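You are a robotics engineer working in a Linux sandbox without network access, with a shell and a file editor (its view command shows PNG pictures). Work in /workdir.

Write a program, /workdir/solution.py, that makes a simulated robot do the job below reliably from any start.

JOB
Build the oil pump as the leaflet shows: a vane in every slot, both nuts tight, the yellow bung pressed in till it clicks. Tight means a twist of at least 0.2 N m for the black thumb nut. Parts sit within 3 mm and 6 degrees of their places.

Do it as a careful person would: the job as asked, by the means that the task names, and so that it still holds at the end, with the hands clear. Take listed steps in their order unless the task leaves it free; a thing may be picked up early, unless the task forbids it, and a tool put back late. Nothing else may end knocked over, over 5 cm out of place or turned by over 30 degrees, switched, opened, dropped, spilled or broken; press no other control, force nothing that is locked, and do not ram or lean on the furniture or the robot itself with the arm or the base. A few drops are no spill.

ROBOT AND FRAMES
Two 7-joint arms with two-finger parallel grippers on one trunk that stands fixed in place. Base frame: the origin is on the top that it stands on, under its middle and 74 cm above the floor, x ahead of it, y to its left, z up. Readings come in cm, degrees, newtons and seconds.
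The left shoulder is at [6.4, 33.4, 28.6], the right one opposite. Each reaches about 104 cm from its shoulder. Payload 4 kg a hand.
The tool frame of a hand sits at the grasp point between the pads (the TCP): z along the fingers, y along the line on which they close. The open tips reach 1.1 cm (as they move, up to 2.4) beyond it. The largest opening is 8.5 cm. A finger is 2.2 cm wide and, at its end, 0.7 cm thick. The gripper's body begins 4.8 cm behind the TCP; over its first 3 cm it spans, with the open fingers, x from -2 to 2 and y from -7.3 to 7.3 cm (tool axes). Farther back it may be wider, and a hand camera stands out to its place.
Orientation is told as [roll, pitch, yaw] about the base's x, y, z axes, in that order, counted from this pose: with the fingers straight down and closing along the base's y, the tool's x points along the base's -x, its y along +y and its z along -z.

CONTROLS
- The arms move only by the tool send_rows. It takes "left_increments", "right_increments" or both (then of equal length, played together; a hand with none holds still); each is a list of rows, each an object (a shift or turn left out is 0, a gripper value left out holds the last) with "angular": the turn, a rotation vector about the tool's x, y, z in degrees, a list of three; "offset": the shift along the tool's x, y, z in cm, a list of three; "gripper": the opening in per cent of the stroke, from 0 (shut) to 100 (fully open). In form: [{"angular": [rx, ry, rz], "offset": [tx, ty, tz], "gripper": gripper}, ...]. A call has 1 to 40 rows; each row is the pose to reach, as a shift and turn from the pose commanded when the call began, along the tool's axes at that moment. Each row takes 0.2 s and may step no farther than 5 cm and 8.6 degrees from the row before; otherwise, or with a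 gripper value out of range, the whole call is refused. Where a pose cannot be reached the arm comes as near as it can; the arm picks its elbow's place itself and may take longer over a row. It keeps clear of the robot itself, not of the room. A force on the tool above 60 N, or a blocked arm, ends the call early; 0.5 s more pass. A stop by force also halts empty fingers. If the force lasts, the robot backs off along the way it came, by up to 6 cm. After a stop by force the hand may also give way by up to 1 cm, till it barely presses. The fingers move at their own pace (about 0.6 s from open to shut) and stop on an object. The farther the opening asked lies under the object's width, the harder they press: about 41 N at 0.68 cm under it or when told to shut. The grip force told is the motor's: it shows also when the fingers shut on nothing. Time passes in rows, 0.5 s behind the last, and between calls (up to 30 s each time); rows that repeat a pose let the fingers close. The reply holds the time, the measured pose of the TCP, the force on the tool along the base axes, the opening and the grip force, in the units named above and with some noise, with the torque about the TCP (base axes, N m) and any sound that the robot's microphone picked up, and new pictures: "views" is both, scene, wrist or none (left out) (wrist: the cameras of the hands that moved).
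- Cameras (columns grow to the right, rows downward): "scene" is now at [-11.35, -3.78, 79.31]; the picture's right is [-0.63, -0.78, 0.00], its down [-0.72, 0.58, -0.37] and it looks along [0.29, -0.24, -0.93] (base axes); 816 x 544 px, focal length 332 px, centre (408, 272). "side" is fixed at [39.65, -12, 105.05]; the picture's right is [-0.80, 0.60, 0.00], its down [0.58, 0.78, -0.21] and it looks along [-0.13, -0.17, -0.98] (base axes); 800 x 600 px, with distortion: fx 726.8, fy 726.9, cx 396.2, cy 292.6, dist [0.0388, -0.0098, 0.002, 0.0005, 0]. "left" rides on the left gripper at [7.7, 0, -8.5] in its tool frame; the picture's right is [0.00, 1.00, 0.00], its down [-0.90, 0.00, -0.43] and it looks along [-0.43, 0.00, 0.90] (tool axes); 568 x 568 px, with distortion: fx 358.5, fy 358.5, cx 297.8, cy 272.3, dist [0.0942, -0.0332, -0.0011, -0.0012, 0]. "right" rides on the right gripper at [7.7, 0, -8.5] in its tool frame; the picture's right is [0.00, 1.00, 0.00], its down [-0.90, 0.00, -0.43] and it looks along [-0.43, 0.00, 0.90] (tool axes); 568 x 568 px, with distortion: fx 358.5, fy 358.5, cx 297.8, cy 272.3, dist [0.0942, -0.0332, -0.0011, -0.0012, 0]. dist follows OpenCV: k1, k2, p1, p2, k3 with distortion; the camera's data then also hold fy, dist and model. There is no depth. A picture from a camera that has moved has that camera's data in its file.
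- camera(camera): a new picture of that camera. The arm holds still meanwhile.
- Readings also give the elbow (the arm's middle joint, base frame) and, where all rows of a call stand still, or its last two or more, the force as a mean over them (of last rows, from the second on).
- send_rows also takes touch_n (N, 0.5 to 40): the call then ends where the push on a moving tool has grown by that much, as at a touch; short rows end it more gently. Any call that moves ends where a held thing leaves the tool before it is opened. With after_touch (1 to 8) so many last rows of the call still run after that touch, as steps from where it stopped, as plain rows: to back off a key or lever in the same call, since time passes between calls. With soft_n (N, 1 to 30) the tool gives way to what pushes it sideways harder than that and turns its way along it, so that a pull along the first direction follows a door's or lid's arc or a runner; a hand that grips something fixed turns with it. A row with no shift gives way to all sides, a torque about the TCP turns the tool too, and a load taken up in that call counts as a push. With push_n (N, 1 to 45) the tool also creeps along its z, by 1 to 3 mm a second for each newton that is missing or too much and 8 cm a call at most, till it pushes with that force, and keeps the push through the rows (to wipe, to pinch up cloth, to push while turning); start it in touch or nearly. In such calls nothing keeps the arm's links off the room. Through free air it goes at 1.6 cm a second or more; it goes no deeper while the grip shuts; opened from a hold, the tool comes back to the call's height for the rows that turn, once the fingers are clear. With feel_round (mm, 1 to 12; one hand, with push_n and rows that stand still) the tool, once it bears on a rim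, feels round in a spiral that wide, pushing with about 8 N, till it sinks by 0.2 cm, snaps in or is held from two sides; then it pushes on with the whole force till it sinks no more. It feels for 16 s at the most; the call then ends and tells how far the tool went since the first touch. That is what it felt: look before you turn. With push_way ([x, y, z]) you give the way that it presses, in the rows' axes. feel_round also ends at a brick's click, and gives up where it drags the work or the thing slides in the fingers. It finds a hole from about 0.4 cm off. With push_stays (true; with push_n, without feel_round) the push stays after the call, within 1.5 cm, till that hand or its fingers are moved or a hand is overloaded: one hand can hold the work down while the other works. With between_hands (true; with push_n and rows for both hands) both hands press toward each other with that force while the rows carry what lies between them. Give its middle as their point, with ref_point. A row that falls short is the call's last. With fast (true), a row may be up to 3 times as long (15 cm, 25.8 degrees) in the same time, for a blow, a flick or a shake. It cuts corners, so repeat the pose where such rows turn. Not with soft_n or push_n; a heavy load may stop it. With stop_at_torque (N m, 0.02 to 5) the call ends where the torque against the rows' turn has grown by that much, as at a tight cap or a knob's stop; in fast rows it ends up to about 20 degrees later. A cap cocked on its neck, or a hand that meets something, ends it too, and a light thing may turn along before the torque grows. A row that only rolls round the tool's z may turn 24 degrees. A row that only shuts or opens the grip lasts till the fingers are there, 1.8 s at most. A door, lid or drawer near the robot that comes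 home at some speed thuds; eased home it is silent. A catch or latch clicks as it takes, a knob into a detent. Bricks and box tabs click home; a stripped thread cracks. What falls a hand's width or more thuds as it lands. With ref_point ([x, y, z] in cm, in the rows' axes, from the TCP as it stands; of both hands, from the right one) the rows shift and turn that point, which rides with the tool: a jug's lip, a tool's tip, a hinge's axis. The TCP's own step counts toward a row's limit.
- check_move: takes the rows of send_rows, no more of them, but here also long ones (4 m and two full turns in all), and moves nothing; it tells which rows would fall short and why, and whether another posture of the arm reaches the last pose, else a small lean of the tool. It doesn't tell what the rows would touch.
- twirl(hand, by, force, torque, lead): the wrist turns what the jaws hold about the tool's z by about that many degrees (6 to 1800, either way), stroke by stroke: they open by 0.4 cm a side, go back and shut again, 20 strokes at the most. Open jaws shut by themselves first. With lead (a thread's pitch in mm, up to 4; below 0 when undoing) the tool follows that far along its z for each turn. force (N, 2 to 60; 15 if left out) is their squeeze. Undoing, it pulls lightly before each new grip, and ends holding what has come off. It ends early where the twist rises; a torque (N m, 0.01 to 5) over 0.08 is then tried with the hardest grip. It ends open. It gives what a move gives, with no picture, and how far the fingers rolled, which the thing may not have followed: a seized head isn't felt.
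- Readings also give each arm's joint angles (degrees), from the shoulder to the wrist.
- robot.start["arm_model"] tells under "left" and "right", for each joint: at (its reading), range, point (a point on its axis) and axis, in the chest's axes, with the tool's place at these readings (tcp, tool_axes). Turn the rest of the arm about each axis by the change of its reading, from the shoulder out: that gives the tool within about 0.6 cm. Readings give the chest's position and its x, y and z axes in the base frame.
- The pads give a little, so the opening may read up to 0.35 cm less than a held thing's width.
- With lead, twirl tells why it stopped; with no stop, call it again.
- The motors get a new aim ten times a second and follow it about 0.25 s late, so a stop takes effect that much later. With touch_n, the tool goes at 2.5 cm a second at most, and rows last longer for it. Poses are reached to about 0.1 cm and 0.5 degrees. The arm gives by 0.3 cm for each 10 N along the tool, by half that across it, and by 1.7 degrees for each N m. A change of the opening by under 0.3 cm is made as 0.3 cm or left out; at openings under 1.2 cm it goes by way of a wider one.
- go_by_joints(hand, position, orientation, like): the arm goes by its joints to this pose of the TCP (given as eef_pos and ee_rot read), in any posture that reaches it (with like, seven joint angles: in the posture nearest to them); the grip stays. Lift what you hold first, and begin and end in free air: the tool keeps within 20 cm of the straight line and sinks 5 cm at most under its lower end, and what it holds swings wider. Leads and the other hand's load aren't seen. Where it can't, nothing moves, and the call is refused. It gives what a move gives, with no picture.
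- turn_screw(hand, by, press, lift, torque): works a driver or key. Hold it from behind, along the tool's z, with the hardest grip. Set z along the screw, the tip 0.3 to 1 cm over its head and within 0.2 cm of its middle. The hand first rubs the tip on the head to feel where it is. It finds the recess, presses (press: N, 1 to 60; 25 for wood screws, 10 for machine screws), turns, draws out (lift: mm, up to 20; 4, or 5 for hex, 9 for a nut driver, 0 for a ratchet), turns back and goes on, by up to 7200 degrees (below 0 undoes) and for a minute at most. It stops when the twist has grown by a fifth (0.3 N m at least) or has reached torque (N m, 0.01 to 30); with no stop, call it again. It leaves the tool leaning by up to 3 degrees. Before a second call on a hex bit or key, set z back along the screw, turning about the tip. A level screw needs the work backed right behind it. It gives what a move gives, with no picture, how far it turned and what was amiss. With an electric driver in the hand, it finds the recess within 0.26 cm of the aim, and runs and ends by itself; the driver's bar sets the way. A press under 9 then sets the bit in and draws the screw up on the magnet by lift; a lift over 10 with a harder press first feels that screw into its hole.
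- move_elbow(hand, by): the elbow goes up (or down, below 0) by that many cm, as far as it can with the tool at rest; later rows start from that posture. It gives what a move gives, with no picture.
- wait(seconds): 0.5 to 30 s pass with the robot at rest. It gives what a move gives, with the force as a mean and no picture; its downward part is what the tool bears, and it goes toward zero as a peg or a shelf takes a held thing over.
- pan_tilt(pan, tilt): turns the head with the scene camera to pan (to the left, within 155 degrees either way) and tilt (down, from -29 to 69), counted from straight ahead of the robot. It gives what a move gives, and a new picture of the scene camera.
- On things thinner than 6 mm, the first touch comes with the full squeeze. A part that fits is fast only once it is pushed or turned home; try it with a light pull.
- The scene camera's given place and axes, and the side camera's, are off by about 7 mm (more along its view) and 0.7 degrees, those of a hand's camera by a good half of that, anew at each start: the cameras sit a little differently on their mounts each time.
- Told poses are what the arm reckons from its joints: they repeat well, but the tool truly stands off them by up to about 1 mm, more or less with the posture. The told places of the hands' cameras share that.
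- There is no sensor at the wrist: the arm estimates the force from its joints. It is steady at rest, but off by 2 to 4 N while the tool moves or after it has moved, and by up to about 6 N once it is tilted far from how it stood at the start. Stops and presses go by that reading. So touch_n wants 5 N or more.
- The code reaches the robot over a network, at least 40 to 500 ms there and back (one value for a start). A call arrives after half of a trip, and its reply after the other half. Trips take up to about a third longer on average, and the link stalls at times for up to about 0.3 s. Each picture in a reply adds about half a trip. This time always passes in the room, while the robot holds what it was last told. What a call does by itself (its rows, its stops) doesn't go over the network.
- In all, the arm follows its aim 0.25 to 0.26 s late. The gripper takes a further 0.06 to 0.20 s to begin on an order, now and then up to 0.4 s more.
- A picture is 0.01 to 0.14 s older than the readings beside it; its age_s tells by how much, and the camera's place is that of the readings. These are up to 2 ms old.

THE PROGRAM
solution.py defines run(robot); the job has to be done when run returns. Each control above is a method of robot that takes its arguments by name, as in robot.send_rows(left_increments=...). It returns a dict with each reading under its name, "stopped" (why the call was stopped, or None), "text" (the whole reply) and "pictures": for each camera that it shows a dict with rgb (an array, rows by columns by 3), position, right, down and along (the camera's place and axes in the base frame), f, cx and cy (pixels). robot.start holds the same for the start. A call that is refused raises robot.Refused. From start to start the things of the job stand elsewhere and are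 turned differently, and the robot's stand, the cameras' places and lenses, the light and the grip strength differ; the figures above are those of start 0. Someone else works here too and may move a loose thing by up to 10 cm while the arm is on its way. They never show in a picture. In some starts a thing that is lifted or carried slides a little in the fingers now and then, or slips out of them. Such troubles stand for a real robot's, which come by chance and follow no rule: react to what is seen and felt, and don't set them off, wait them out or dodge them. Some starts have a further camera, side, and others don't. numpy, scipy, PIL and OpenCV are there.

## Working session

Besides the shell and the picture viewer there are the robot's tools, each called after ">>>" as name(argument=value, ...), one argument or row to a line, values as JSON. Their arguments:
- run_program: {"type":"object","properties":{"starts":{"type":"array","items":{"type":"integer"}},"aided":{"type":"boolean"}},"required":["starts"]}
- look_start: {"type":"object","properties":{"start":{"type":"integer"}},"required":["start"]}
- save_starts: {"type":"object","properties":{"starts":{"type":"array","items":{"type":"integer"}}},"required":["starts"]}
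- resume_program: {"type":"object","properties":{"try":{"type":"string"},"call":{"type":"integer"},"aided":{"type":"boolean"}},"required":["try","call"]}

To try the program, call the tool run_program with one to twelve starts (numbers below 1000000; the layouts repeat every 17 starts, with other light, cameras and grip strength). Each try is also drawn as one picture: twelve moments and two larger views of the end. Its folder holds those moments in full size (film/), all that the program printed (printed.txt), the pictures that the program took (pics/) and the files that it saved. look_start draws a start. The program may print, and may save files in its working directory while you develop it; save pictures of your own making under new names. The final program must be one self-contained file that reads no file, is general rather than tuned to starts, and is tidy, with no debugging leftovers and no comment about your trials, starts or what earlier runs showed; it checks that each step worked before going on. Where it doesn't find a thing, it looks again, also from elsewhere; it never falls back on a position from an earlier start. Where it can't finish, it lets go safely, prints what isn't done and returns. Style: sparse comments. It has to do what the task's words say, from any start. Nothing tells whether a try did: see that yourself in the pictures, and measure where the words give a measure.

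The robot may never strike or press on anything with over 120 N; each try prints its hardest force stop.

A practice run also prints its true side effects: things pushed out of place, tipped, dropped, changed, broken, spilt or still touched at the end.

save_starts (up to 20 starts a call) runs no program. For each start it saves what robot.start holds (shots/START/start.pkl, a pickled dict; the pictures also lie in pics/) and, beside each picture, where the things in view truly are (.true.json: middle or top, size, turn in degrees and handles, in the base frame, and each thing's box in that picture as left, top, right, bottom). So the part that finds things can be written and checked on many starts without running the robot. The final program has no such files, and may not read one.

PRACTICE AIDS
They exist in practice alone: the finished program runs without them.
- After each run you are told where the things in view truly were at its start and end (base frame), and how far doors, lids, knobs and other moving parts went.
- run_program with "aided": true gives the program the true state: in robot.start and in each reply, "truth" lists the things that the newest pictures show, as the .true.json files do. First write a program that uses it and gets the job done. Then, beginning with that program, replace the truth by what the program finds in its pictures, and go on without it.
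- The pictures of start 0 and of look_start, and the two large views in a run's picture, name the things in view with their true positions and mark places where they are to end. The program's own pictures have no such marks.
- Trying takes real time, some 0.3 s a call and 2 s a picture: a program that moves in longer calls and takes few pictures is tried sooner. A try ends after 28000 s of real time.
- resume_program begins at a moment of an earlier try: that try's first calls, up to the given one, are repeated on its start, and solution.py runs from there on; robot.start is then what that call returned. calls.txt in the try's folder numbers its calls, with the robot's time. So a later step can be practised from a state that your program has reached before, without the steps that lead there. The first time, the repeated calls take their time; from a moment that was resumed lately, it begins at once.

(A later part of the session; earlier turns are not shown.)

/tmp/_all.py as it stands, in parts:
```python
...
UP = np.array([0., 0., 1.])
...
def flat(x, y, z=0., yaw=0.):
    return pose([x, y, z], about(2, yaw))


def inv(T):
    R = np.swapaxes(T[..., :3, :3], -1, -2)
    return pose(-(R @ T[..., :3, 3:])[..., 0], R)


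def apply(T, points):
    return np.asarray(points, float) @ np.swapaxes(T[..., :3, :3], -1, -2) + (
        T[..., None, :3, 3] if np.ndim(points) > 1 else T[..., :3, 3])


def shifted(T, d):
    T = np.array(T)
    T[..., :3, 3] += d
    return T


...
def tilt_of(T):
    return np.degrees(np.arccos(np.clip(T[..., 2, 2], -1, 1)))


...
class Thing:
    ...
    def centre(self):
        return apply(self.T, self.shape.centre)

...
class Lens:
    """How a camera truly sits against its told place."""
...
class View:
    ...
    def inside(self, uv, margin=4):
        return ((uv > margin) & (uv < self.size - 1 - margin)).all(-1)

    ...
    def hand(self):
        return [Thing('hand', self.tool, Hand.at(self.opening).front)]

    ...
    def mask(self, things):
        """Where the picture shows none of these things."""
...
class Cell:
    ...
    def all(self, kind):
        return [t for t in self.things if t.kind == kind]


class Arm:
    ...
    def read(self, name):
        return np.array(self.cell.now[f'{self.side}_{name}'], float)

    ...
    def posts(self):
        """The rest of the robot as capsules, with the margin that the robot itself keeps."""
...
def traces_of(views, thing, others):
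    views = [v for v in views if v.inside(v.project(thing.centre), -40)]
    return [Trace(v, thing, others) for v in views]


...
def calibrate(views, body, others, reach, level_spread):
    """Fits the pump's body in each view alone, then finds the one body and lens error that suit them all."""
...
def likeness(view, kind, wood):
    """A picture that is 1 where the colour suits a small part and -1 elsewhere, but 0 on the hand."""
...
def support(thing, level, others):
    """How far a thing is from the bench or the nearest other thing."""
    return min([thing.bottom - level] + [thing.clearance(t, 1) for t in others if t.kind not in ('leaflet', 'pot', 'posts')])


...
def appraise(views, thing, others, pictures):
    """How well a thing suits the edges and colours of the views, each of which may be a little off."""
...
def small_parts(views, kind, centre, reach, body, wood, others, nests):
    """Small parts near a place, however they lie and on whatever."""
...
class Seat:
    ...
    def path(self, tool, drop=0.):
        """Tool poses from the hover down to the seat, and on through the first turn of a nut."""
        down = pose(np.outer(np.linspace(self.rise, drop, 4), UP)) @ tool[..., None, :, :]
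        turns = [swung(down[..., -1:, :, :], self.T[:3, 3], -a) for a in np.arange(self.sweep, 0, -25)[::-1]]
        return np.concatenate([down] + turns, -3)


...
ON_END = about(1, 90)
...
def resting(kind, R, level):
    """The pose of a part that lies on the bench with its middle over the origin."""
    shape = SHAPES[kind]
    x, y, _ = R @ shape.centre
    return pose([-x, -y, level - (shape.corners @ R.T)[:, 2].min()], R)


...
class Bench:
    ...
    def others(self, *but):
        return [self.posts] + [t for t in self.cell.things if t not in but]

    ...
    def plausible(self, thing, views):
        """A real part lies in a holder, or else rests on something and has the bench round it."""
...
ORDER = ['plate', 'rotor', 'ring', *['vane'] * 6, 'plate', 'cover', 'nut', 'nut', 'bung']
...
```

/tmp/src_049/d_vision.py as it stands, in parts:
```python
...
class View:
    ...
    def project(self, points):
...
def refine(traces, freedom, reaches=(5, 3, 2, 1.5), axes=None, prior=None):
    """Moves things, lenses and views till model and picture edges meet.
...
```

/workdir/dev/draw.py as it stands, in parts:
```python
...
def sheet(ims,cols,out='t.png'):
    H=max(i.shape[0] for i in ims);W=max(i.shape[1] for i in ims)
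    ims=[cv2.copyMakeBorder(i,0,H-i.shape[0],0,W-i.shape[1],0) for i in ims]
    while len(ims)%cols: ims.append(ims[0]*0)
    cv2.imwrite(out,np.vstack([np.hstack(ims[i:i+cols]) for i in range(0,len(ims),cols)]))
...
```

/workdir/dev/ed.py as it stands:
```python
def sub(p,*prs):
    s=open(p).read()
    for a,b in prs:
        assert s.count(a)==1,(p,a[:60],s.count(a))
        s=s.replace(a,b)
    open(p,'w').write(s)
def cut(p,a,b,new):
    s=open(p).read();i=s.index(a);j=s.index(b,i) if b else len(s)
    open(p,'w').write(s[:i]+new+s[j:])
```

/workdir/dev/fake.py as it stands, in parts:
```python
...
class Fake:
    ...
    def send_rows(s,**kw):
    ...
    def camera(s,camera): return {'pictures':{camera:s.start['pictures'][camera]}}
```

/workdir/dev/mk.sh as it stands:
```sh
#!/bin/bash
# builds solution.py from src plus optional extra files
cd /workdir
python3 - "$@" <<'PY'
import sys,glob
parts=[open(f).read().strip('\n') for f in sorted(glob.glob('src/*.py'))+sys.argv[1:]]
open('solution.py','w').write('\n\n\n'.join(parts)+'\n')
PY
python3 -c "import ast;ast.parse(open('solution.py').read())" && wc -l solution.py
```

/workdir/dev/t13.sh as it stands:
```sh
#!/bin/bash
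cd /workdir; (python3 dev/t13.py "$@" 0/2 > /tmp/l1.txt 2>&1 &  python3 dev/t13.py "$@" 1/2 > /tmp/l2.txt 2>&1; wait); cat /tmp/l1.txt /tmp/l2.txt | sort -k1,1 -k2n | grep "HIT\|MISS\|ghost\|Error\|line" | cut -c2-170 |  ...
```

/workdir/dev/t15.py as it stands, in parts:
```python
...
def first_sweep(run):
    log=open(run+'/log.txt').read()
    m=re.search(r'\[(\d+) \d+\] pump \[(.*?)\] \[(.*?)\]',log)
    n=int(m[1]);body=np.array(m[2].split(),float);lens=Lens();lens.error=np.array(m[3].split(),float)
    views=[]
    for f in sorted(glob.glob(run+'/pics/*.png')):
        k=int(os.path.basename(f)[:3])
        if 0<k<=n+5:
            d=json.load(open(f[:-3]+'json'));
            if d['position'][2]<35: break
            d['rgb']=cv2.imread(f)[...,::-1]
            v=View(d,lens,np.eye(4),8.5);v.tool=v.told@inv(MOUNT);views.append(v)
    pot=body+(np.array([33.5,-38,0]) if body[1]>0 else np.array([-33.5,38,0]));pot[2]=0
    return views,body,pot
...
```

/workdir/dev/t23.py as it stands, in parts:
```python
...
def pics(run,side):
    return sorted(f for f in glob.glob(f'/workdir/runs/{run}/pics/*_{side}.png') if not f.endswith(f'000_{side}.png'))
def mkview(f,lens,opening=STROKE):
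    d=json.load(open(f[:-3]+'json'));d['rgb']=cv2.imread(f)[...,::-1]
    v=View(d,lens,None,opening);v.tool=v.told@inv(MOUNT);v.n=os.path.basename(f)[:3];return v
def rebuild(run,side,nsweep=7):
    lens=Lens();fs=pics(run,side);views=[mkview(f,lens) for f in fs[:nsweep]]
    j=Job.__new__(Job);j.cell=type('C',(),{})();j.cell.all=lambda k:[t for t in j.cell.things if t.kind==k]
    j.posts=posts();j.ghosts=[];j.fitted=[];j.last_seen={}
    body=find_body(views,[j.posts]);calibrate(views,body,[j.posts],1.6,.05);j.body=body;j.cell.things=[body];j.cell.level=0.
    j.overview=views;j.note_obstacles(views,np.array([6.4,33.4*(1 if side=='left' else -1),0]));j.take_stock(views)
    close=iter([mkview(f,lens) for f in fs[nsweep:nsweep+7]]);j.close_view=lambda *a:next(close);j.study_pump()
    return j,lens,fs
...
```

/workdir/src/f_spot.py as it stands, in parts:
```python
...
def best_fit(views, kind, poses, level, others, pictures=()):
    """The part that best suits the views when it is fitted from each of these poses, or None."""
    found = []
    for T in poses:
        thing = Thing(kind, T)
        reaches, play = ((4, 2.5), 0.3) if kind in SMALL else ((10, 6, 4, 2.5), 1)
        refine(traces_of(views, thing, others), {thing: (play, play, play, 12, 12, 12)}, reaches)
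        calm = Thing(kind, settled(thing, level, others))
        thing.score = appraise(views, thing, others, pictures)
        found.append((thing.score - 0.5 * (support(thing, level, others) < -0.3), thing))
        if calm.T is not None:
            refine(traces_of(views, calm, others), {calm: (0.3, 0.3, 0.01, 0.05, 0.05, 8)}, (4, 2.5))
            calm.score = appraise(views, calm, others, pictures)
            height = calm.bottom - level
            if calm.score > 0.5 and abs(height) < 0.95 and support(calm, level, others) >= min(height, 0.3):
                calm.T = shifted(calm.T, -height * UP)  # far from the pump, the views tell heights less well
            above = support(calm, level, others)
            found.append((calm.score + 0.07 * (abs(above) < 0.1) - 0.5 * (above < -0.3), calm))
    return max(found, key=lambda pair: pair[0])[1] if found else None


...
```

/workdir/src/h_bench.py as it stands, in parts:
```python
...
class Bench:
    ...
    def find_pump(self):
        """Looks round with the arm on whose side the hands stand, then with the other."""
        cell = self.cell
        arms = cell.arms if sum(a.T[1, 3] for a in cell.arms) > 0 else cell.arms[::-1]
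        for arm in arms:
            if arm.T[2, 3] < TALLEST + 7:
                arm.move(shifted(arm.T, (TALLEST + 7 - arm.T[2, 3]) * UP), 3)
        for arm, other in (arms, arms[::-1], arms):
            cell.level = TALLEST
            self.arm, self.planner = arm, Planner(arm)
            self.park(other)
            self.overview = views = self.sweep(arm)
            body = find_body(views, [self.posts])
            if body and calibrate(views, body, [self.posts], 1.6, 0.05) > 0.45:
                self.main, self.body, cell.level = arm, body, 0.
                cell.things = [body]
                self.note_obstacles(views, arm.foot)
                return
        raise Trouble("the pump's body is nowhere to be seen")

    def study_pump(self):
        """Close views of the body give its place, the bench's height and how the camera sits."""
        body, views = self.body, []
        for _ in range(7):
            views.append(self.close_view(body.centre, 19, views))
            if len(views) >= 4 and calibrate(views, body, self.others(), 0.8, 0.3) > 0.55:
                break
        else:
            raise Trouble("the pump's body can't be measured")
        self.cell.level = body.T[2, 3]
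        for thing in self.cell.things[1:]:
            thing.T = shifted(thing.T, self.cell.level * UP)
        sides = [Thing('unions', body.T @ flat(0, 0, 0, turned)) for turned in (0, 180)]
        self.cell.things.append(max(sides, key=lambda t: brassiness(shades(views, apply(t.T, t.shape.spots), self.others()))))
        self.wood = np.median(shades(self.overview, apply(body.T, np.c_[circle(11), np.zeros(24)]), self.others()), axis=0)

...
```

View /workdir/t.png

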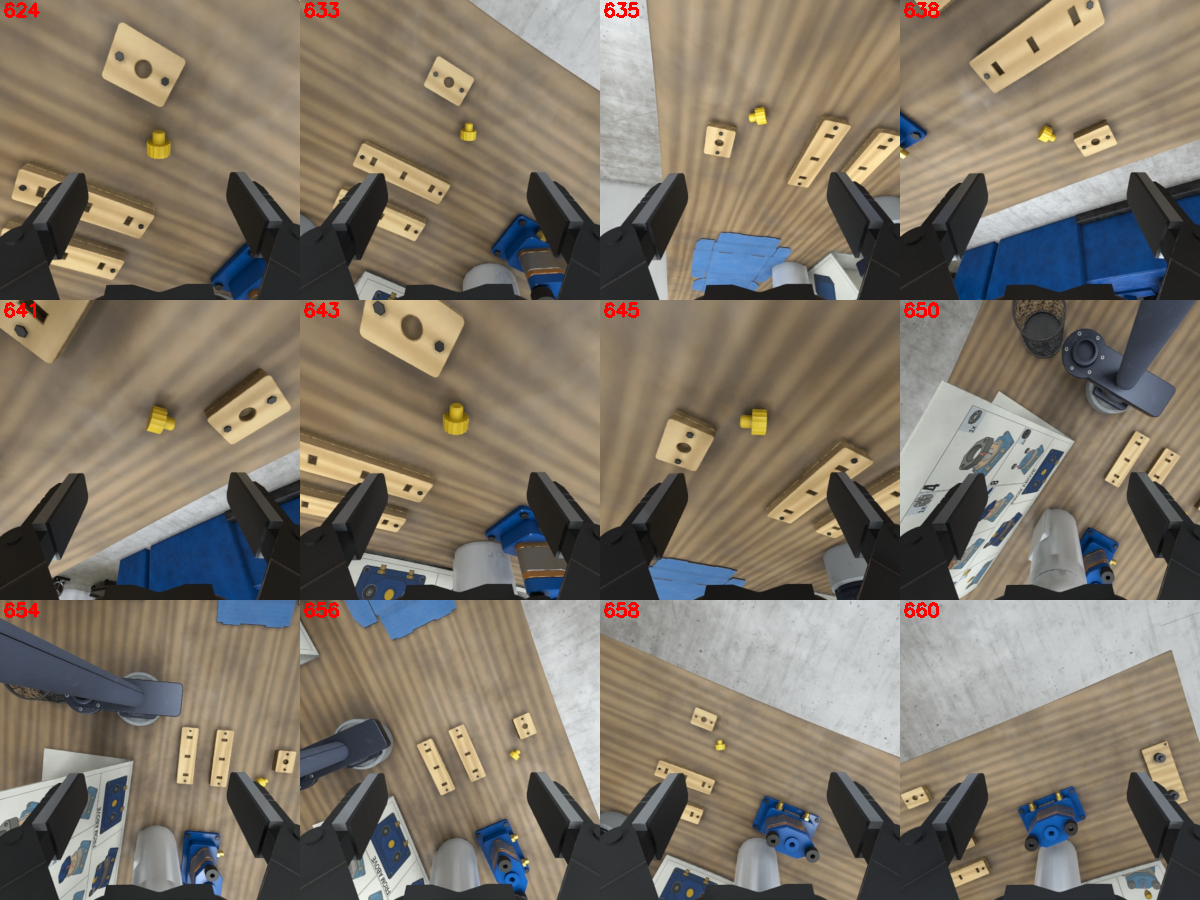

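```bash
cd /workdir && cat > /tmp/c.py <<'E'
exec(open('/workdir/dev/t23.py').read().split("if __name__=='__main__':\n    j,lens")[0])
j,lens,fs=rebuild('056_start203','right')
b,=j.cell.all('bung');print('stock',b.centre,tilt_of(b.T),b.score)
j.cell.things=[t for t in j.cell.things if t.kind not in ORDER];j.fitted=[None]*13;j.nests=lambda k:[]
V={int(os.path.basename(f)[:3]):f for f in fs}
ns=[n for n in V if n>=633]
for g in ([633,635,638],[641,643,645],ns[13:16],ns[16:19],ns[19:22]):
    views=[mkview(V[n],lens) for n in g];others=j.others()
    c=np.array([28,-15.5,0.4])
    r=small_parts(views,'bung',c,6,j.body,j.wood,others,[])
    for t in r:
        if t: print(g,t.centre,round(tilt_of(t.T)),round(t.score,2),j.plausible(t,views),round(support(t,j.cell.level,others),2))
    pictures=[likeness(v,'bung',j.wood) for v in views]
    T=flat(28.1,-15.5,0)
    for z in (0.,.2,.4):
        best=[]
        for yaw in range(0,360,30):
            t=Thing('bung',flat(28.1,-15.5,0,yaw)@resting('bung',ON_END,z))
            refine(traces_of(views,t,others),{t:(.3,.3,.01,.05,.05,12)},(6,4,2.5))
            best.append((round(appraise(views,t,others,pictures),2),yaw,t.centre.round(2)))
        print('   z',z,max(best,key=lambda b:b[0]))
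ims=[]
for n in (7,9,11,14,16,18,633,635,638,641,643,645):
    v=mkview(V[n],lens);uv=v.project(np.array([28,-15,1.]));h=4*v.focal[0]/np.linalg.norm(np.array([28,-15,1.])-v.T[:3,3]);k=90/h;M=np.array([[k,0,90-k*uv[0]],[0,k,90-k*uv[1]]])
    ims.append(cv2.warpAffine(v.rgb[...,::-1],M,(180,180),flags=cv2.INTER_CUBIC))
    if n>600: ims.append(cv2.warpAffine(cv2.cvtColor((127+127*likeness(v,'bung',j.wood)).astype(np.uint8),8),M,(180,180)))
sheet(ims,6,'/workdir/t.png')
E
python3 /tmp/c.py; sed -n 110,253p src/d_vision.py | grep -n "def calibrate" ; grep -n "def calibrate" -A28 src/*.py | cut -d- -f3- 
```

```text
stock [ 27.35 -13.89   1.38] 89.9997251885897 0.7145829340056772
[633, 635, 638] [ 28.17 -15.32   1.38] 90 0.3 True 0.0
   z 0.0 (np.float64(0.53), 210, array([ 28.18, -15.38,   0.98]))
   z 0.2 (np.float64(0.38), 210, array([ 28.18, -15.38,   1.18]))
   z 0.4 (np.float64(0.29), 210, array([ 28.16, -15.33,   1.38]))
[641, 643, 645] [ 27.85 -15.22   1.38] 90 0.22 True -0.0
   z 0.0 (np.float64(0.43), 210, array([ 28.09, -15.43,   0.98]))
   z 0.2 (np.float64(0.32), 210, array([ 28.15, -15.46,   1.18]))
   z 0.4 (np.float64(0.22), 30, array([ 28.1 , -15.43,   1.38]))
[668, 670, 672] [ 27.88 -15.22   1.38] 90 0.29 True -0.0
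   z 0.0 (np.float64(0.35), 210, array([ 28.01, -15.39,   0.98]))
   z 0.2 (np.float64(0.26), 210, array([ 27.97, -15.5 ,   1.18]))
   z 0.4 (np.float64(0.21), 60, array([ 27.96, -15.58,   1.38]))
[675, 677, 680] [ 27.78 -15.94   1.38] 90 0.24 True -0.0
   z 0.0 (np.float64(0.28), 210, array([ 28.16, -15.52,   0.98]))
   z 0.2 (np.float64(0.21), 210, array([ 28.19, -15.35,   1.18]))
   z 0.4 (np.float64(0.16), 90, array([ 27.87, -15.57,   1.38]))
[683, 685, 687] [ 27.99 -15.75   1.4 ] 180 0.26 True 0.0
   z 0.0 (np.float64(0.34), 210, array([ 28.13, -15.7 ,   0.98]))
   z 0.2 (np.float64(0.22), 210, array([ 28.19, -15.59,   1.18]))
   z 0.4 (np.float64(0.17), 90, array([ 28.05, -15.5 ,   1.38]))
src/f_find.py:109:def calibrate(views, body, others, reach, level_spread):
    """Fits the pump's body in each view alone, then finds the one body and lens error that suit them all."""
    traces = []
    for view in views:
        copy = Thing('body', body.T)
        trace = Trace(view, copy, others)
        if trace.edges[:, 12].sum() > 35:
            lock_on([trace], copy, slides(copy.centre, reach, reach / 8, (-2, 0, 2)))
            refine([Trace(view, copy, others)], {copy: (1, 1, 1, 1, 1, 3)}, (6, 4, 2.5, 1.5))
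            trace = Trace(view, copy, others)
            if agreement([trace]) > 0.35:
                trace.thing = body
                traces.append(trace)
    if len(traces) < 2:
        return 0.
    views = [t.view for t in traces]
    freedom = {body: (3, 3, level_spread, 0.02, 0.02, 10), views[0].lens: (0.5, 0.5, 0.8, 0.5, 0.5, 0.5)}
    refine(traces, freedom, (0, 0))
    traces = [Trace(v, body, others) for v in views]
    refine(traces, {**freedom, **{v: VIEW_PLAY for v in views}}, (4, 2.5, 1.5))
    return agreement(traces)


def find_body(views, others):
    found = [t for v in views for t in sightings([v], 'body', np.eye(4), v.T[:3, 3], 30, others, 2)]
    if not found:
        return None
    return max(found, key=lambda t: sum(o.score for o in found if np.linalg.norm(o.centre - t.centre) < 2.5) + t.score)
```

View /workdir/t.png

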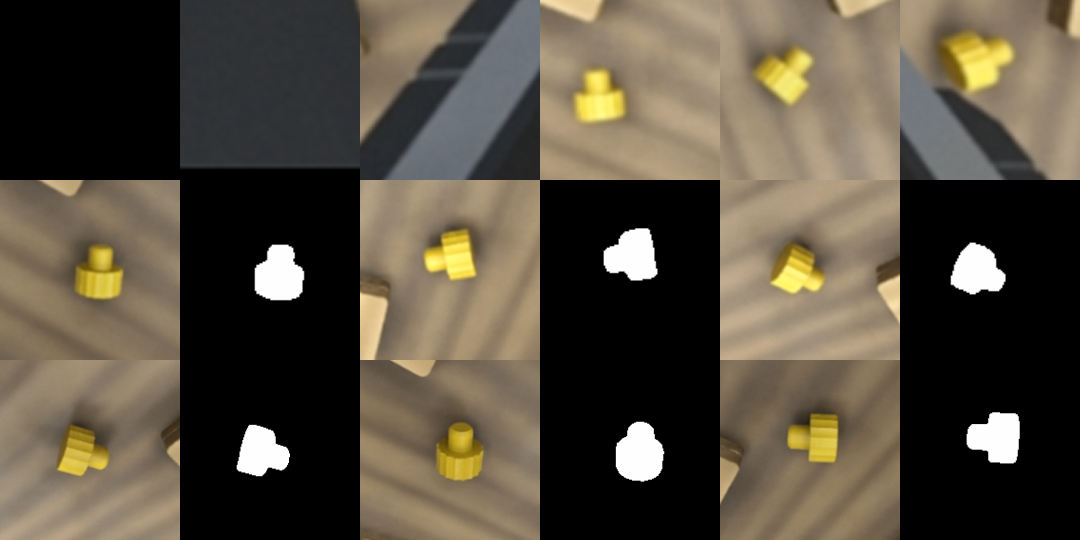

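```bash
cd /workdir && grep -h " study " runs/0[2-5]*/log.txt | awk '{gsub(/[\[\]]/," ");printf "%s/%s ", $6,$10}'; echo; sed -n 150,253p src/d_vision.py; grep -n "VIEW_PLAY =" src/*.py; grep -h "  lower" runs/054*/log.txt | head -0
```

```text
0.05/0.43 0.05/-0.02 -0.13/0.05 -0.08/0.82 -0.01/-0.27 -0.01/-1.41 0.1/0.37 0.06/-0.02 0./-0.27 -0./-1.43 0.02/0.16 -0.12/0.37 0.01/0.2 0.13/-0.36 0.14/-0.67 -0.09/0.35 -0.07/0.64 0.05/-0.13 0.04/0.17 0.13/-0.35 0.14/-0.66 -0.1/0.36 -0.06/0.62 0.05/-0.13 -0.11/0.37 0./-0.09 0.02/0.25 0.03/0.05 -0.06/-0.14 0.01/-0.25 -0.09/-0.86 0.03/0.03 0.02/-0.29 -0.01/-0.6 0.02/0.48 0.01/-0.39 -0.09/0.46 -0.07/-0.57 -0.07/0.44 0.03/0.32 -0.14/0.11 0.05/0.33 0.01/-0.07 -0./0.38 -0.23/-0.05 0.07/0.54 0.02/-0.22 -0.12/-0.99 0.03/0.16 -0.11/-0.25 -0.13/-0.1 0.04/-0.15 -0.04/0.35 0.08/-1.09 -0.06/0.31 0.24/-0.64 0./0.65 -0.25/-0.26 0.1/0.31 0.03/0.07 -0.09/-0.29 0.01/-0.43 -0.2/-0.67 0.01/0.21 0.09/-0.42 -0.08/-0.27 -0.02/-0.5 0.08/0.51 

    def misses(self):
        self.update()
        return ((self.uv - self.target) * self.normal).sum(1)

    def pull(self):
        """How each miss changes as its point moves along the base axes."""
        T = self.view.T
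        c = apply(inv(T), self.points)
        g = self.normal * self.view.focal / c[:, 2:]
        return np.c_[g, -(g * c[:, :2]).sum(1) / c[:, 2]] @ T[:3, :3].T

    def agreement(self):
        self.match(2)
        return (self.weight * np.exp(-(self.misses() / 1.3) ** 2)).sum(), self.share.sum()


def levers(points, pull, T):
    """How the misses change with shifts and turns of a frame, along its own axes."""
    R = T[:3, :3]
    return np.hstack([pull @ R, np.radians(np.cross(points - T[:3, 3], pull)) @ R])


ON_TABLE = (3, 3, 0.03, 0.05, 0.05, 30)


def refine(traces, freedom, reaches=(5, 3, 2, 1.5), axes=None, prior=None):
    """Moves things, lenses and views till model and picture edges meet.

    freedom maps each of them to the spread of its three shifts and turns; things move along the given axes.
    """
    axes = np.eye(3) if axes is None else axes
    keys = list(freedom)
    slot = {key: slice(6 * i, 6 * i + 6) for i, key in enumerate(keys)}
    stiffness = 1 / np.concatenate([np.array(freedom[k], float) for k in keys]) ** 2
    moved = np.concatenate([k.error if isinstance(k, Lens) else k.jitter if isinstance(k, View) else np.zeros(6)
                            for k in keys])
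    traces = [t for t in traces if len(t.edges)]
    H = np.diag(stiffness)
    for reach in reaches:
        if reach:
            for trace in traces:
                trace.match(reach)
        for _ in range(3):
            H, g = np.diag(stiffness), stiffness * moved
            for trace in traces:
                miss, pull = trace.misses(), trace.pull()
                weight = trace.weight / (1 + (miss / (0.4 * (reach or 20))) ** 2) ** 2
                camera = -levers(trace.points, pull, trace.view.T)
                blocks = [(slot[k], J) for k, J in (
                    (trace.thing, levers(trace.points, pull, pose(trace.thing.centre, axes))),
                    (trace.view, camera), (trace.view.lens, camera)) if k in slot]
                for i, A in blocks:
                    g[i] += A.T @ (weight * miss)
                    for j, B in blocks:
                        H[i, j] += A.T @ (weight[:, None] * B)
            step = -np.linalg.solve(H, g)
            moved += step
            for key in keys:
                d = step[slot[key]]
                if isinstance(key, Lens):
                    key.error = key.error + d
                elif isinstance(key, View):
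                    key.jitter = key.jitter + d
                else:
                    frame = pose(key.centre, axes)
                    key.T = frame @ nudge(d) @ inv(frame) @ key.T
    spread = np.sqrt(np.diag(np.linalg.inv(H)))
    return {key: spread[slot[key]] for key in keys}


def agreement(traces):
    """The share of the expected edges that the pictures show."""
    found, expected = np.sum([t.agreement() for t in traces if len(t.edges)] + [(0, 2)], axis=0)
    return found / expected


def lock_on(traces, thing, moves):
    """Puts the thing at the one of many moves (poses in the base frame) that suits the pictures best."""
    score = np.zeros(len(moves))
    for trace in traces:
        if len(trace.edges):
            trace.update()
            uv = trace.view.project(apply(moves, trace.points)).swapaxes(0, 1)
            s = trace.strength(uv) * trace.view.inside(uv)
            score += trace.share @ (s / (s + 6))
    thing.T = moves[score.argmax()] @ thing.T


def slides(centre, reach, step, turns=(0,)):
    x, y, a = pairs(*[np.arange(-reach, reach + 1e-6, step)] * 2, turns)
    return pose(np.c_[x, y, 0 * x] + centre, about(2, a)) @ pose(-centre)


def shades(views, points, others):
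    """The colours that the views show at these points."""
    seen = [(view, points[view.sees(points, [*others, *view.hand()])]) for view in views]
    return np.vstack([np.zeros((0, 3))] + [view.sample(view.project(p)) for view, p in seen if len(p)])


def colour(views, thing, others=()):
    """The thing's typical colour in these views, or None."""
    found = shades(views, apply(thing.T, thing.shape.spots), [t for t in (thing, *others) if t.kind != 'vane'])
    return np.median(found, axis=0) if len(found) else None
src/f_find.py:2:VIEW_PLAY = (0.03, 0.03, 0.03, 0.04, 0.04, 0.04)
```

```bash
cd /workdir && awk '{printf "%s:%s:%s ", $1,int($2),substr($4,1,3)}' runs/056_start200/calls.txt | cut -d' ' -f 262-330; ls runs/056_start200/film; python3 - <<'E'
import glob,json,os,cv2,numpy as np
os.chdir('/workdir')
exec(open('dev/t23.py').read().split("if __name__=='__main__':\n    j,lens")[0])
fs=pics('056_start200','left');ims=[];lens=Lens()
calls=[l.split() for l in open('runs/056_start200/calls.txt') if 'camera' in l]
p=np.array([10.5,27.5,1.])
for f,c in zip(fs,calls):
    v=mkview(f,lens);t=float(c[1])
    if 330<t<900 and v.inside(v.project(p),30) and apply(inv(v.T),p)[2]>0 and v.mask([posts()]+v.hand())[tuple(v.project(np.array([11.8,25.4,1])).astype(int).clip(0,567)[::-1])]:
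        uv=v.project(p);h=9*v.focal[0]/np.linalg.norm(p-v.T[:3,3]);k=100/h;M=np.array([[k,0,100-k*uv[0]],[0,k,100-k*uv[1]]])
        ims.append(cv2.warpAffine(v.rgb[...,::-1],M,(200,200),flags=cv2.INTER_CUBIC));cv2.putText(ims[-1],f'{c[0]} {t:.0f}s',(3,14),0,.5,(0,0,255),2)
print(len(ims));sheet(ims[:18],6,'/workdir/t.png')
E
```

```text
262:580:sen 263:582:sen 264:583:sen 265:585:sen 266:586:sen 267:587:sen 268:589:go_ 269:589:cam 270:593:go_ 271:593:cam 272:596:go_ 273:599:go_ 274:601:go_ 275:603:go_ 276:603:cam 277:606:sen 278:613:go_ 279:613:cam 280:615:go_ 281:617:go_ 282:617:cam 283:618:go_ 284:618:cam 285:620:go_ 286:621:cam 287:623:go_ 288:623:cam 289:625:go_ 290:626:cam 291:628:go_ 292:628:cam 293:632:sen 294:634:go_ 295:636:go_ 296:636:cam 297:640:go_ 298:640:cam 299:643:go_ 300:643:cam 301:646:sen 302:650:go_ 303:650:cam 304:654:go_ 305:654:cam 306:655:go_ 307:662:go_ 308:662:cam 309:667:sen 310:672:go_ 311:677:go_ 312:677:cam 313:680:go_ 314:680:cam 315:683:go_ 316:683:cam 317:688:sen 318:693:go_ 319:697:go_ 320:697:cam 321:704:go_ 322:714:go_ 323:717:go_ 324:719:go_ 325:722:go_ 326:725:go_ 327:725:cam 328:728:go_ 329:733:go_ 330:737:go_
00_0s.png
01_62s.png
02_106s.png
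03_172s.png
04_251s.png
05_349s.png
06_569s.png
07_787s.png
08_1035s.png
09_1216s.png
10_1428s.png
11_1656s.png
24
```

View /workdir/t.png

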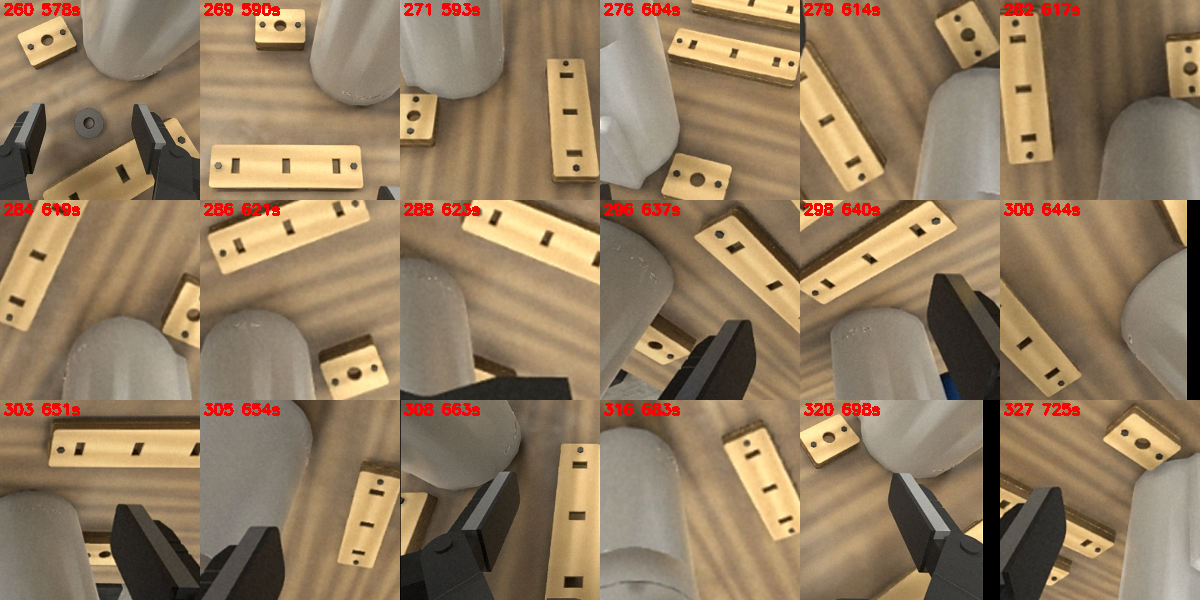

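```bash
cd /workdir && sed -n 259,269p runs/056_start200/calls.txt | tr '\n' ';'; echo; sed -n 556,565p runs/056_start203/calls.txt| tr '\n' ';'; echo; cat > dev/t24.py <<'E'
# calibration variants on saved pictures; the finger gap in the picture is an independent measure of the lens's depth
exec(open('/workdir/dev/t23.py').read().split("if __name__=='__main__':\n    j,lens")[0])
def gapof(views):
    im=np.median([v.rgb.astype(np.float32).sum(2) for v in views],0);v=views[0];out=[]
    lo=np.max([v.rgb.astype(np.float32).sum(2) for v in views],0)
    return lo
def truebody(k):
    return (16.5,-36,'right') if k in (0,8,14,16) else (16.5,-46,'right') if k in (1,4,5,7,12,15) else (18.5,51,'left')
runs=sorted(os.path.basename(r) for r in glob.glob('/workdir/runs/0[45]*_start*') if len(glob.glob(r+'/pics/*.png'))>130 and os.path.basename(r)[:3] in('044','047','049','052','054','056'))
for run in runs[int(sys.argv[1])::2]:
    x,y,side=truebody(int(run.split('start')[1])%17);fs=pics(run,side)
    lens=Lens();V=[mkview(f,lens) for f in fs[:16]];n=next(i for i,v in enumerate(V) if v.T[2,3]<33 and i>3)
    sw,cl=V[:n],V[n:n+4];body=Thing('body',flat(x,y,0,90));P=[posts()]
    calibrate(sw,body,P,1.6,.05);T0,e0=body.T,lens.error.copy();row=f'{run[2:3]}{run[9:]:>4} sweep z{T0[2,3]:5.2f} l{e0[2]:5.2f}'
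    for name,spread,vs in (('free',.3,cl),('pin',.004,cl),('all',.004,sw+cl)):
        body.T=T0.copy() if name=='free' else shifted(T0,-T0[2,3]*UP);lens.error=e0.copy()
        for v in V: v.jitter=np.zeros(6)
        a=calibrate(vs,body,P,.8,spread);d=body.T[:3,3]-(x,y,0)
        row+=f' |{name} {d[0]:5.2f} {d[1]:5.2f} {d[2]:5.2f} l{lens.error[2]:5.2f} a{a:.2f} j{np.std([v.jitter[:3] for v in cl]):.2f}'
    print(row.replace('0.','.'),flush=True)
E
time (python3 dev/t24.py 0 > /tmp/l1.txt 2>&1 & python3 dev/t24.py 1 > /tmp/l2.txt 2>&1; wait); cat /tmp/l1.txt /tmp/l2.txt | sed 's/  */ /g'
```

```text
259 578.0 s go_by_joints;260 578.1 s camera;261 579.3 s send_rows;262 580.1 s send_rows;263 582.7 s send_rows;264 583.8 s send_rows;265 585.0 s send_rows;266 586.2 s send_rows;267 587.4 s send_rows;268 589.4 s go_by_joints;269 589.5 s camera;
556 1287.1 s go_by_joints;557 1287.2 s camera;558 1288.6 s send_rows;559 1289.4 s send_rows;560 1291.9 s send_rows;561 1293.1 s send_rows;562 1294.7 s send_rows;563 1295.7 s send_rows;564 1296.9 s send_rows;565 1298.5 s go_by_joints;
4 136 sweep z-.01 l-.99 |free .02 .01 -.32 l-.58 a.66 j.01 |pin .02 .01 -.00 l-.85 a.66 j.01 |all .00 -.02 .01 l-.85 a.66 j.01
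6 203 sweep z .01 l .31 |free .01 .00 .36 l .10 a.66 j.01 |pin .01 -.00 .00 l .41 a.66 j.01 |all .00 .01 .01 l .41 a.68 j.01
6 200 sweep z-.00 l-.61 |free -.05 .07 -.08 l-.47 a.73 j.00 |pin -.04 .06 -.03 l-.51 a.73 j.01 |all -.05 .06 -.03 l-.51 a.72 j.01
real	0m9.842s
user	0m16.038s
sys	0m0.823s
```

```bash
cd /workdir && sed -i 's/>130 and/>40 and/' dev/t24.py && (python3 dev/t24.py 0 > /tmp/l1.txt 2>&1 & python3 dev/t24.py 1 > /tmp/l2.txt 2>&1; wait); cat /tmp/l1.txt /tmp/l2.txt | sed 's/  */ /g; s/ j\.0[01]//g'
cat > solution.py <<'E'
import cv2
def run(robot):
    def show(r, tag):
        print(tag, r['left_eef_pos'], r['left_ee_rot'], r['left_opening'], r['left_finger_force'], r['left_wrist_force'], r['stopped'], [l for l in r['text'].split('\n') if l.startswith('heard')])
        cv2.imwrite(f'p_{tag}.png', robot.camera(camera='left')['pictures']['left']['rgb'][..., 2::-1])
    show(robot.start, 'a')
    show(robot.send_rows(left_increments=[{'gripper': 0}]), 'b')
    show(robot.wait(seconds=1), 'c')
E
```

```text
4 79 sweep z .00 l .20 |free .08 -.02 -.07 l .44 a.63 |pin .09 -.02 -.02 l .40 a.63 |all .08 -.01 -.02 l .41 a.63
4 81 sweep z-.00 l-.12 |free .02 -.00 -.14 l .11 a.71 |pin .03 -.01 -.06 l .04 a.71 j.02 |all .03 -.01 -.06 l .03 a.69 j.02
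4 83 sweep z-.00 l-.12 |free -.00 .02 .01 l-.07 a.71 |pin -.00 .02 .00 l-.07 a.71 |all .01 .02 .01 l-.07 a.71
7 101 sweep z .00 l-.28 |free -.04 .05 -.40 l .09 a.67 |pin -.04 .05 -.00 l-.25 a.67 |all -.05 .07 .00 l-.26 a.69 j.02
7 86 sweep z-.00 l-.30 |free -.04 -.03 .02 l-.22 a.66 |pin -.04 -.03 .01 l-.22 a.66 |all -.05 -.04 .01 l-.21 a.66
7 93 sweep z .00 l .08 |free .01 .01 -.07 l .24 a.63 |pin .01 .01 -.00 l .18 a.63 |all .02 -.01 .00 l .18 a.64
9 104 sweep z-.00 l-.33 |free .07 .02 -.13 l-.10 a.60 |pin .08 .01 -.05 l-.17 a.60 j.02 |all .08 .01 -.05 l-.16 a.60 j.02
9 108 sweep z .00 l .22 |free .04 -.06 -.04 l .35 a.67 |pin .04 -.06 -.02 l .32 a.67 |all .03 -.06 -.02 l .33 a.67
9 111 sweep z .00 l .09 |free .08 -.01 -.06 l .31 a.69 j.02 |pin .08 -.01 -.02 l .28 a.69 j.02 |all .09 -.01 -.02 l .29 a.69 j.02
2 118 sweep z .00 l .58 |free -.04 .04 .16 l .51 a.67 |pin -.04 .04 .00 l .65 a.67 |all -.05 .03 .00 l .64 a.69
2 120 sweep z .00 l .12 |free -.00 .04 .10 l .31 a.62 |pin -.01 .03 .04 l .35 a.62 |all .02 .00 .05 l .36 a.61 j.02
2 129 sweep z-.00 l-.45 |free -.03 -.06 -.09 l-.29 a.69 |pin -.02 -.07 -.03 l-.34 a.70 |all -.03 -.06 -.03 l-.34 a.69 j.02
4 136 sweep z-.01 l-.99 |free .02 .01 -.32 l-.58 a.66 |pin .02 .01 -.00 l-.85 a.66 |all .00 -.02 .01 l-.85 a.66
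4 141 sweep z-.00 l-.45 |free .02 .05 .09 l-.44 a.64 |pin .01 .05 .04 l-.39 a.64 |all .01 .05 .05 l-.39 a.65
4 148 sweep z-.00 l-.58 |free .08 -.05 -.02 l-.50 a.69 |pin .08 -.05 -.01 l-.51 a.69 |all .08 -.04 -.01 l-.51 a.69
6 200 sweep z-.00 l-.61 |free -.05 .07 -.08 l-.47 a.73 |pin -.04 .06 -.03 l-.51 a.73 |all -.05 .06 -.03 l-.51 a.72
6 202 sweep z .00 l-.17 |free -.04 -.03 .01 l-.12 a.73 |pin -.05 -.03 .00 l-.11 a.73 |all -.04 -.03 .00 l-.11 a.72
6 204 sweep z .00 l-.43 |free -.00 .03 .67 l-.76 a.62 |pin .00 .02 .00 l-.18 a.62 |all -.01 .01 .01 l-.18 a.62
4 80 sweep z .00 l .25 |free -.05 .02 .03 l .32 a.63 |pin -.05 .02 .01 l .33 a.63 |all -.05 .02 .01 l .34 a.64
4 82 sweep z .00 l .25 |free .01 .03 .05 l .33 a.70 |pin .00 .03 .02 l .36 a.70 |all .00 .02 .02 l .35 a.71
4 84 sweep z .00 l .26 |free -.01 -.00 .00 l .38 a.69 |pin -.01 -.00 .01 l .37 a.69 |all -.00 .02 .01 l .36 a.70 j.02
7 85 sweep z .00 l .51 |free .01 -.03 .17 l .45 a.69 |pin .01 -.03 .00 l .60 a.69 |all .00 -.04 .00 l .59 a.70
7 88 sweep z-.01 l-1.20 |free -.10 -.00 -.12 l-1.00 a.69 |pin -.08 -.01 -.04 l-1.06 a.68 j.02 |all -.09 -.01 -.04 l-1.05 a.68 j.02
7 98 sweep z-.00 l-.46 |free .02 .06 -.11 l-.25 a.71 |pin .03 .05 -.04 l-.31 a.71 |all .03 .05 -.04 l-.31 a.71
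9 106 sweep z-.00 l-.27 |free -.02 -.02 .05 l-.15 a.69 |pin -.02 -.02 .02 l-.13 a.69 |all -.02 -.02 .02 l-.13 a.69
9 109 sweep z-.01 l-1.05 |free .05 .02 .08 l-1.09 a.67 |pin .04 .02 .04 l-1.06 a.67 |all .06 .03 .05 l-1.06 a.68
9 116 sweep z-.00 l-.52 |free -.05 .03 .69 l-1.04 a.59 |pin -.05 .03 .00 l-.44 a.59 |all -.04 .01 .00 l-.45 a.60
2 119 sweep z-.00 l-.56 |free .01 .03 -.08 l-.41 a.67 |pin .01 .03 -.00 l-.47 a.67 |all -.00 -.01 .00 l-.47 a.68 j.02
2 124 sweep z-.00 l .05 |free .03 -.04 .03 l .07 a.71 |pin .02 -.03 .01 l .08 a.71 |all .03 -.02 .01 l .08 a.71
2 131 sweep z-.00 l-.49 |free -.01 -.05 .01 l-.43 a.64 |pin -.01 -.05 .01 l-.43 a.64 |all -.01 -.06 .01 l-.43 a.64
4 139 sweep z .00 l .11 |free .01 .02 .01 l .21 a.70 |pin .01 .02 .00 l .21 a.70 |all .01 .03 .00 l .22 a.70
4 146 sweep z-.00 l-.36 |free .05 .04 -.08 l-.27 a.70 |pin .06 .04 -.03 l-.31 a.70 |all .06 .04 -.04 l-.31 a.69
4 151 sweep z .00 l .47 |free -.01 -.01 .08 l .51 a.68 |pin -.02 -.01 .04 l .55 a.68 |all -.01 -.01 .04 l .55 a.69
6 201 sweep z-.00 l-.54 |free -.04 -.02 -.23 l-.22 a.65 |pin -.05 -.02 -.00 l-.42 a.65 |all -.06 -.02 .01 l-.43 a.67
6 203 sweep z .01 l .31 |free .01 .00 .36 l .10 a.66 |pin .01 -.00 .00 l .41 a.66 |all .00 .01 .01 l .41 a.68
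6 205 sweep z .00 l .25 |free .02 -.03 -.02 l .28 a.70 |pin .02 -.03 -.01 l .27 a.70 |all .03 -.03 -.01 l .27 a.71
```

>>> resume_program(
  try="056_start200",
  call=263,
)

```text
start 200: the program ran to its end; ended at 585 s after 5 calls; force stops 0; side effects: pump nut is still touched; picture: runs/057_start200/film.png
truly, at the start (base frame, cm): port plate middle [15.0, 77.5, 2.2], turned -90.0 degrees; port plate middle [24.0, 77.5, 2.2], turned -90.0 degrees; pump rotor middle [10.6, 44.1, 1.2], turned -89.0 degrees; cam ring middle [26.5, 62.9, 1.2], turned -4.0 degrees; pump vane middle [16.5, 30.2, 1.8], turned 0.0 degrees; pump vane middle [16.5, 26.0, 1.8], turned 0.0 degrees; pump vane middle [16.5, 21.8, 1.8], turned 0.0 degrees; pump vane middle [24.0, 30.2, 1.8], turned 0.0 degrees; pump vane middle [24.0, 26.0, 1.8], turned 0.0 degrees; pump vane middle [24.0, 21.8, 1.8], turned 0.0 degrees; pump cover middle [11.9, 63.6, 0.9], turned -140.0 degrees; black thumb nut middle [-2.8, 46.2, 0.8], turned 59.0 degrees; black thumb nut middle [11.8, 25.4, 0.8], turned 84.0 degrees; priming bung middle [25.5, 10.3, 1.0], turned 16.0 degrees; pump leaflet middle [46.2, 52.8, 13.3], turned -82.0 degrees; pen pot middle [52.0, 13.0, 4.9], turned -90.0 degrees
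truly, at the end (base frame, cm): port plate middle [18.5, 51.0, 3.1], turned 90.0 degrees; port plate middle [18.5, 51.0, 6.1], turned 90.0 degrees; pump rotor middle [18.5, 51.0, 4.6], turned -30.0 degrees; cam ring middle [18.5, 51.0, 4.6], turned 90.0 degrees; pump vane middle [19.8, 50.2, 4.6], turned -30.0 degrees; pump vane middle [18.5, 52.6, 4.6], turned 89.0 degrees; pump vane middle [17.1, 50.2, 4.6], turned 30.0 degrees; pump cover middle [18.1, 67.7, 0.9], turned -143.0 degrees; black thumb nut middle [-2.8, 46.2, 0.8], turned 59.0 degrees; black thumb nut middle [11.8, 25.4, 0.8], turned 84.0 degrees; priming bung middle [25.5, 10.3, 1.0], turned 16.0 degrees; spares box inner wall middle [14.0, -3.3, 0.2], turned to 0.0 degrees (shut 90.0, open 0.0); spares box wall top middle [14.0, -5.8, 0.2], turned to -0.0 degrees (shut 90.0, open 0.0); box leaflet middle [44.9, -25.0, 13.3], turned -90.0 degrees; spares box front wall middle [14.0, -8.4, 0.2], turned to -0.0 degrees (shut 90.0, open 0.0); spares box right front ear middle [4.1, -8.2, 0.2], turned to -0.0 degrees (shut 90.0, open 0.0)
truly, parts that move: spares box left back ear turns from 90 (shut) to 0 (open) degrees: 0 at the start, 0 to 0 on the way, 0 at the end; spares box inner wall turns from 90 (shut) to 0 (open) degrees: 0 at the start, 0 to 0 on the way, 0 at the end; spares box right front ear turns from 90 (shut) to 0 (open) degrees: -0 at the start, -0 to -0 on the way, -0 at the end; spares box wall top turns from 90 (shut) to 0 (open) degrees: -0 at the start, -0 to -0 on the way, -0 at the end; spares box front wall turns from 90 (shut) to 0 (open) degrees: -0 at the start, -0 to -0 on the way, -0 at the end
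a [12.39, 25.15, 2.82] [0.1, 39.9, -28.0] 3.92 0.0 [-1.9, -2.6, 1.3] None []
b [12.4, 25.14, 2.84] [0.1, 39.9, -28.0] 2.59 38.2 [-1.7, -2.7, 1.6] None []
c [12.39, 25.15, 2.84] [0.1, 39.9, -28.0] 2.59 37.7 [-1.7, -2.6, 1.5] None []
```

```bash
cd /workdir && python3 - <<'E'
exec(open('dev/ed.py').read())
sub('src/f_find.py',
('def calibrate(views, body, others, reach, level_spread):','def calibrate(views, body, others, reach):'),
('(3, 3, level_spread, 0.02, 0.02, 10)','(3, 3, 0.004, 0.02, 0.02, 10)'))
sub('src/h_bench.py',
('calibrate(views, body, [self.posts], 1.6, 0.05)','calibrate(views, body, [self.posts], 1.6)'),
('calibrate(views, body, self.others(), 0.8, 0.3)','calibrate(views, body, self.others(), 0.8)'),
("""give its place, the bench's height and how the camera sits.""","""give its place and how the camera sits."""))
sub('dev/t23.py',('1.6,.05)','1.6)'))
E
dev/mk.sh; cat > /tmp/d.py <<'E'
exec(open('/workdir/dev/t23.py').read().split("if __name__=='__main__':\n    j,lens")[0])
for run,c,first in (('056_start203',(28.1,-15.5,0),633),('054_start136',(19.4,2.6,0),530)):
    j,lens,fs=rebuild(run,'right');print(run,j.cell.level,lens.error)
    j.cell.things=[t for t in j.cell.things if t.kind not in ORDER];j.fitted=[None]*13;j.nests=lambda k:[]
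    V=[mkview(f,lens) for f in fs if int(os.path.basename(f)[:3])>=first];c=np.array(c)
    groups=[];aim=lambda v:(v.T[:3,3]-v.T[:3,2]*v.T[2,3]/v.T[2,2])[:2]
    i=0
    while i+2<len(V) and len(groups)<9:
        if all(np.linalg.norm(aim(v)-aim(V[i]))<4 for v in V[i:i+3]): groups.append(V[i:i+3]);i+=3
        else: i+=1
    for views in groups:
        r=[t for t in small_parts(views,'bung',c,6,j.body,j.wood,j.others(),[]) if t]
        for t in r[:1]:
            free=Thing('bung',t.T);refine(traces_of(views,free,j.others()),{free:(.3,.3,.3,.05,.05,8)},(4,2.5))
            print(' ',views[0].n,t.centre,round(tilt_of(t.T)),round(t.score,2),j.plausible(t,views),'free z',round(free.centre[2],2))
E
python3 /tmp/d.py; grep -n "'bung'" -A6 src/c_shapes.py | head -40
```

```text
2607 solution.py
056_start203 0.004544448415653663 [-0.02  0.35  0.41 -0.19  0.2  -0.12]
  697 [ 28.04 -15.39   0.98] 90 0.62 True free z 1.03
  850 [ 28.08 -15.4    0.98] 90 0.62 True free z 1.06
054_start136 -0.005086288997310463 [ 0.09 -0.2  -0.84  0.3  -0.09  0.06]
  555 [19.39  2.44  1.  ] 0 0.88 True free z 1.1
  583 [19.37  2.39  0.99] 0 0.88 True free z 1.15
  590 [19.42  2.26  1.19] 1 0.82 True free z 1.17
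  598 [19.51  2.44  1.23] 0 0.84 True free z 1.25
  606 [19.39  2.59  1.34] 2 0.8 True free z 1.32
  616 [19.47  2.33  0.99] 0 0.77 True free z 1.15
  626 [19.27  2.27  1.  ] 0 0.82 True free z 1.23
  634 [19.35  2.4   0.99] 0 0.78 True free z 1.07
  641 [19.35  2.46  1.  ] 0 0.85 True free z 1.16
162:        'bung': Shape([prism(circle(0.98), 0.96, 2), prism(circle(0.48, n=16), 0, 0.96)],
163-                      spots=np.vstack([at(circle(0.5, n=6), 2), at(circle(1., n=8), 1.5), at(circle(0.72, n=6), 0.96),
164-                                       at(circle(0.3, n=3), 0)])),
165-        'rack': Shape([prism(rounded(12.62, 3.6, 0.3), 0, RACK_TOP)]
166-                      + [prism(circle(0.28, (s * 5.65, 0), 6), RACK_TOP, RACK_TOP + 0.2) for s in BOTH],
167-                      spots=at([(x, y) for x in (-2.1, 2.1) for y in (-1, 0, 1)], RACK_TOP)),
168-        'block': Shape([prism(rounded(4.8, 3.6, 0.3), 0, 1.4)], [mark(circle(0.6), 1.4)],
```

```bash
cd /workdir && python3 - <<'E'
exec(open('dev/ed.py').read())
sub('src/f_spot.py',
('''            height = calm.bottom - level
            if calm.score > 0.5 and abs(height) < 0.95 and support(calm, level, others) >= min(height, 0.3):
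                calm.T = shifted(calm.T, -height * UP)  # far from the pump, the views tell heights less well
''',''),
('''    return max(found, key=lambda pair: pair[0])[1] if found else None
''','''    if not found:
        return None
    best = max(found, key=lambda pair: pair[0])[1]
    height = best.bottom - level
    if best.score > 0.5 and abs(height) < 0.95 and support(best, level, others) >= min(height, 0.3):
        best.T = shifted(best.T, -height * UP)  # far from the pump, the views tell heights less well
    return best
'''))
E
dev/mk.sh; cp /tmp/after.txt /tmp/after0.txt; time dev/t13.sh '044_*' '052_*' > /tmp/after.txt; diff <(grep -E '^(44|2)_' /tmp/after0.txt | sed 's/ [0-9]*s / /') <(sed 's/ [0-9]*s / /' /tmp/after.txt); python3 /tmp/d.py | head -8
```

```text
2610 solution.py
37c37
< 2_118 57 nut r13 ghost[ 28.6 -41.4 .5].72
---
> 2_118 57 nut r13 ghost[ 28.6 -41.4 .8].72
48,50c48,50
< 2_119 65 nut r3 ghost[ 5.9 -24.7 .6].82
< 2_119 98 bung r13 ghost[12.6 3.5 1.1].84
< 2_119 101 bung r13 ghost[12.5 3.5 1.1].83
---
> 2_119 65 nut r3 ghost[ 5.9 -24.7 .5].82
> 2_119 98 bung r13 ghost[12.6 3.5 .8].84
> 2_119 101 bung r13 ghost[12.5 3.5 .8].83
056_start203 0.004544448415653663 [-0.02  0.35  0.41 -0.19  0.2  -0.12]
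  697 [ 28.04 -15.39   0.98] 90 0.62 True free z 1.03
  850 [ 28.08 -15.4    0.98] 90 0.62 True free z 1.06
054_start136 -0.005086288997310463 [ 0.09 -0.2  -0.84  0.3  -0.09  0.06]
  555 [19.39  2.44  1.  ] 0 0.88 True free z 1.1
  583 [19.37  2.39  0.99] 0 0.88 True free z 1.15
  590 [19.42  2.26  1.  ] 1 0.82 True free z 1.16
  598 [19.51  2.44  1.  ] 0 0.84 True free z 1.23
real	2m9.589s
user	3m44.873s
sys	0m0.684s
```

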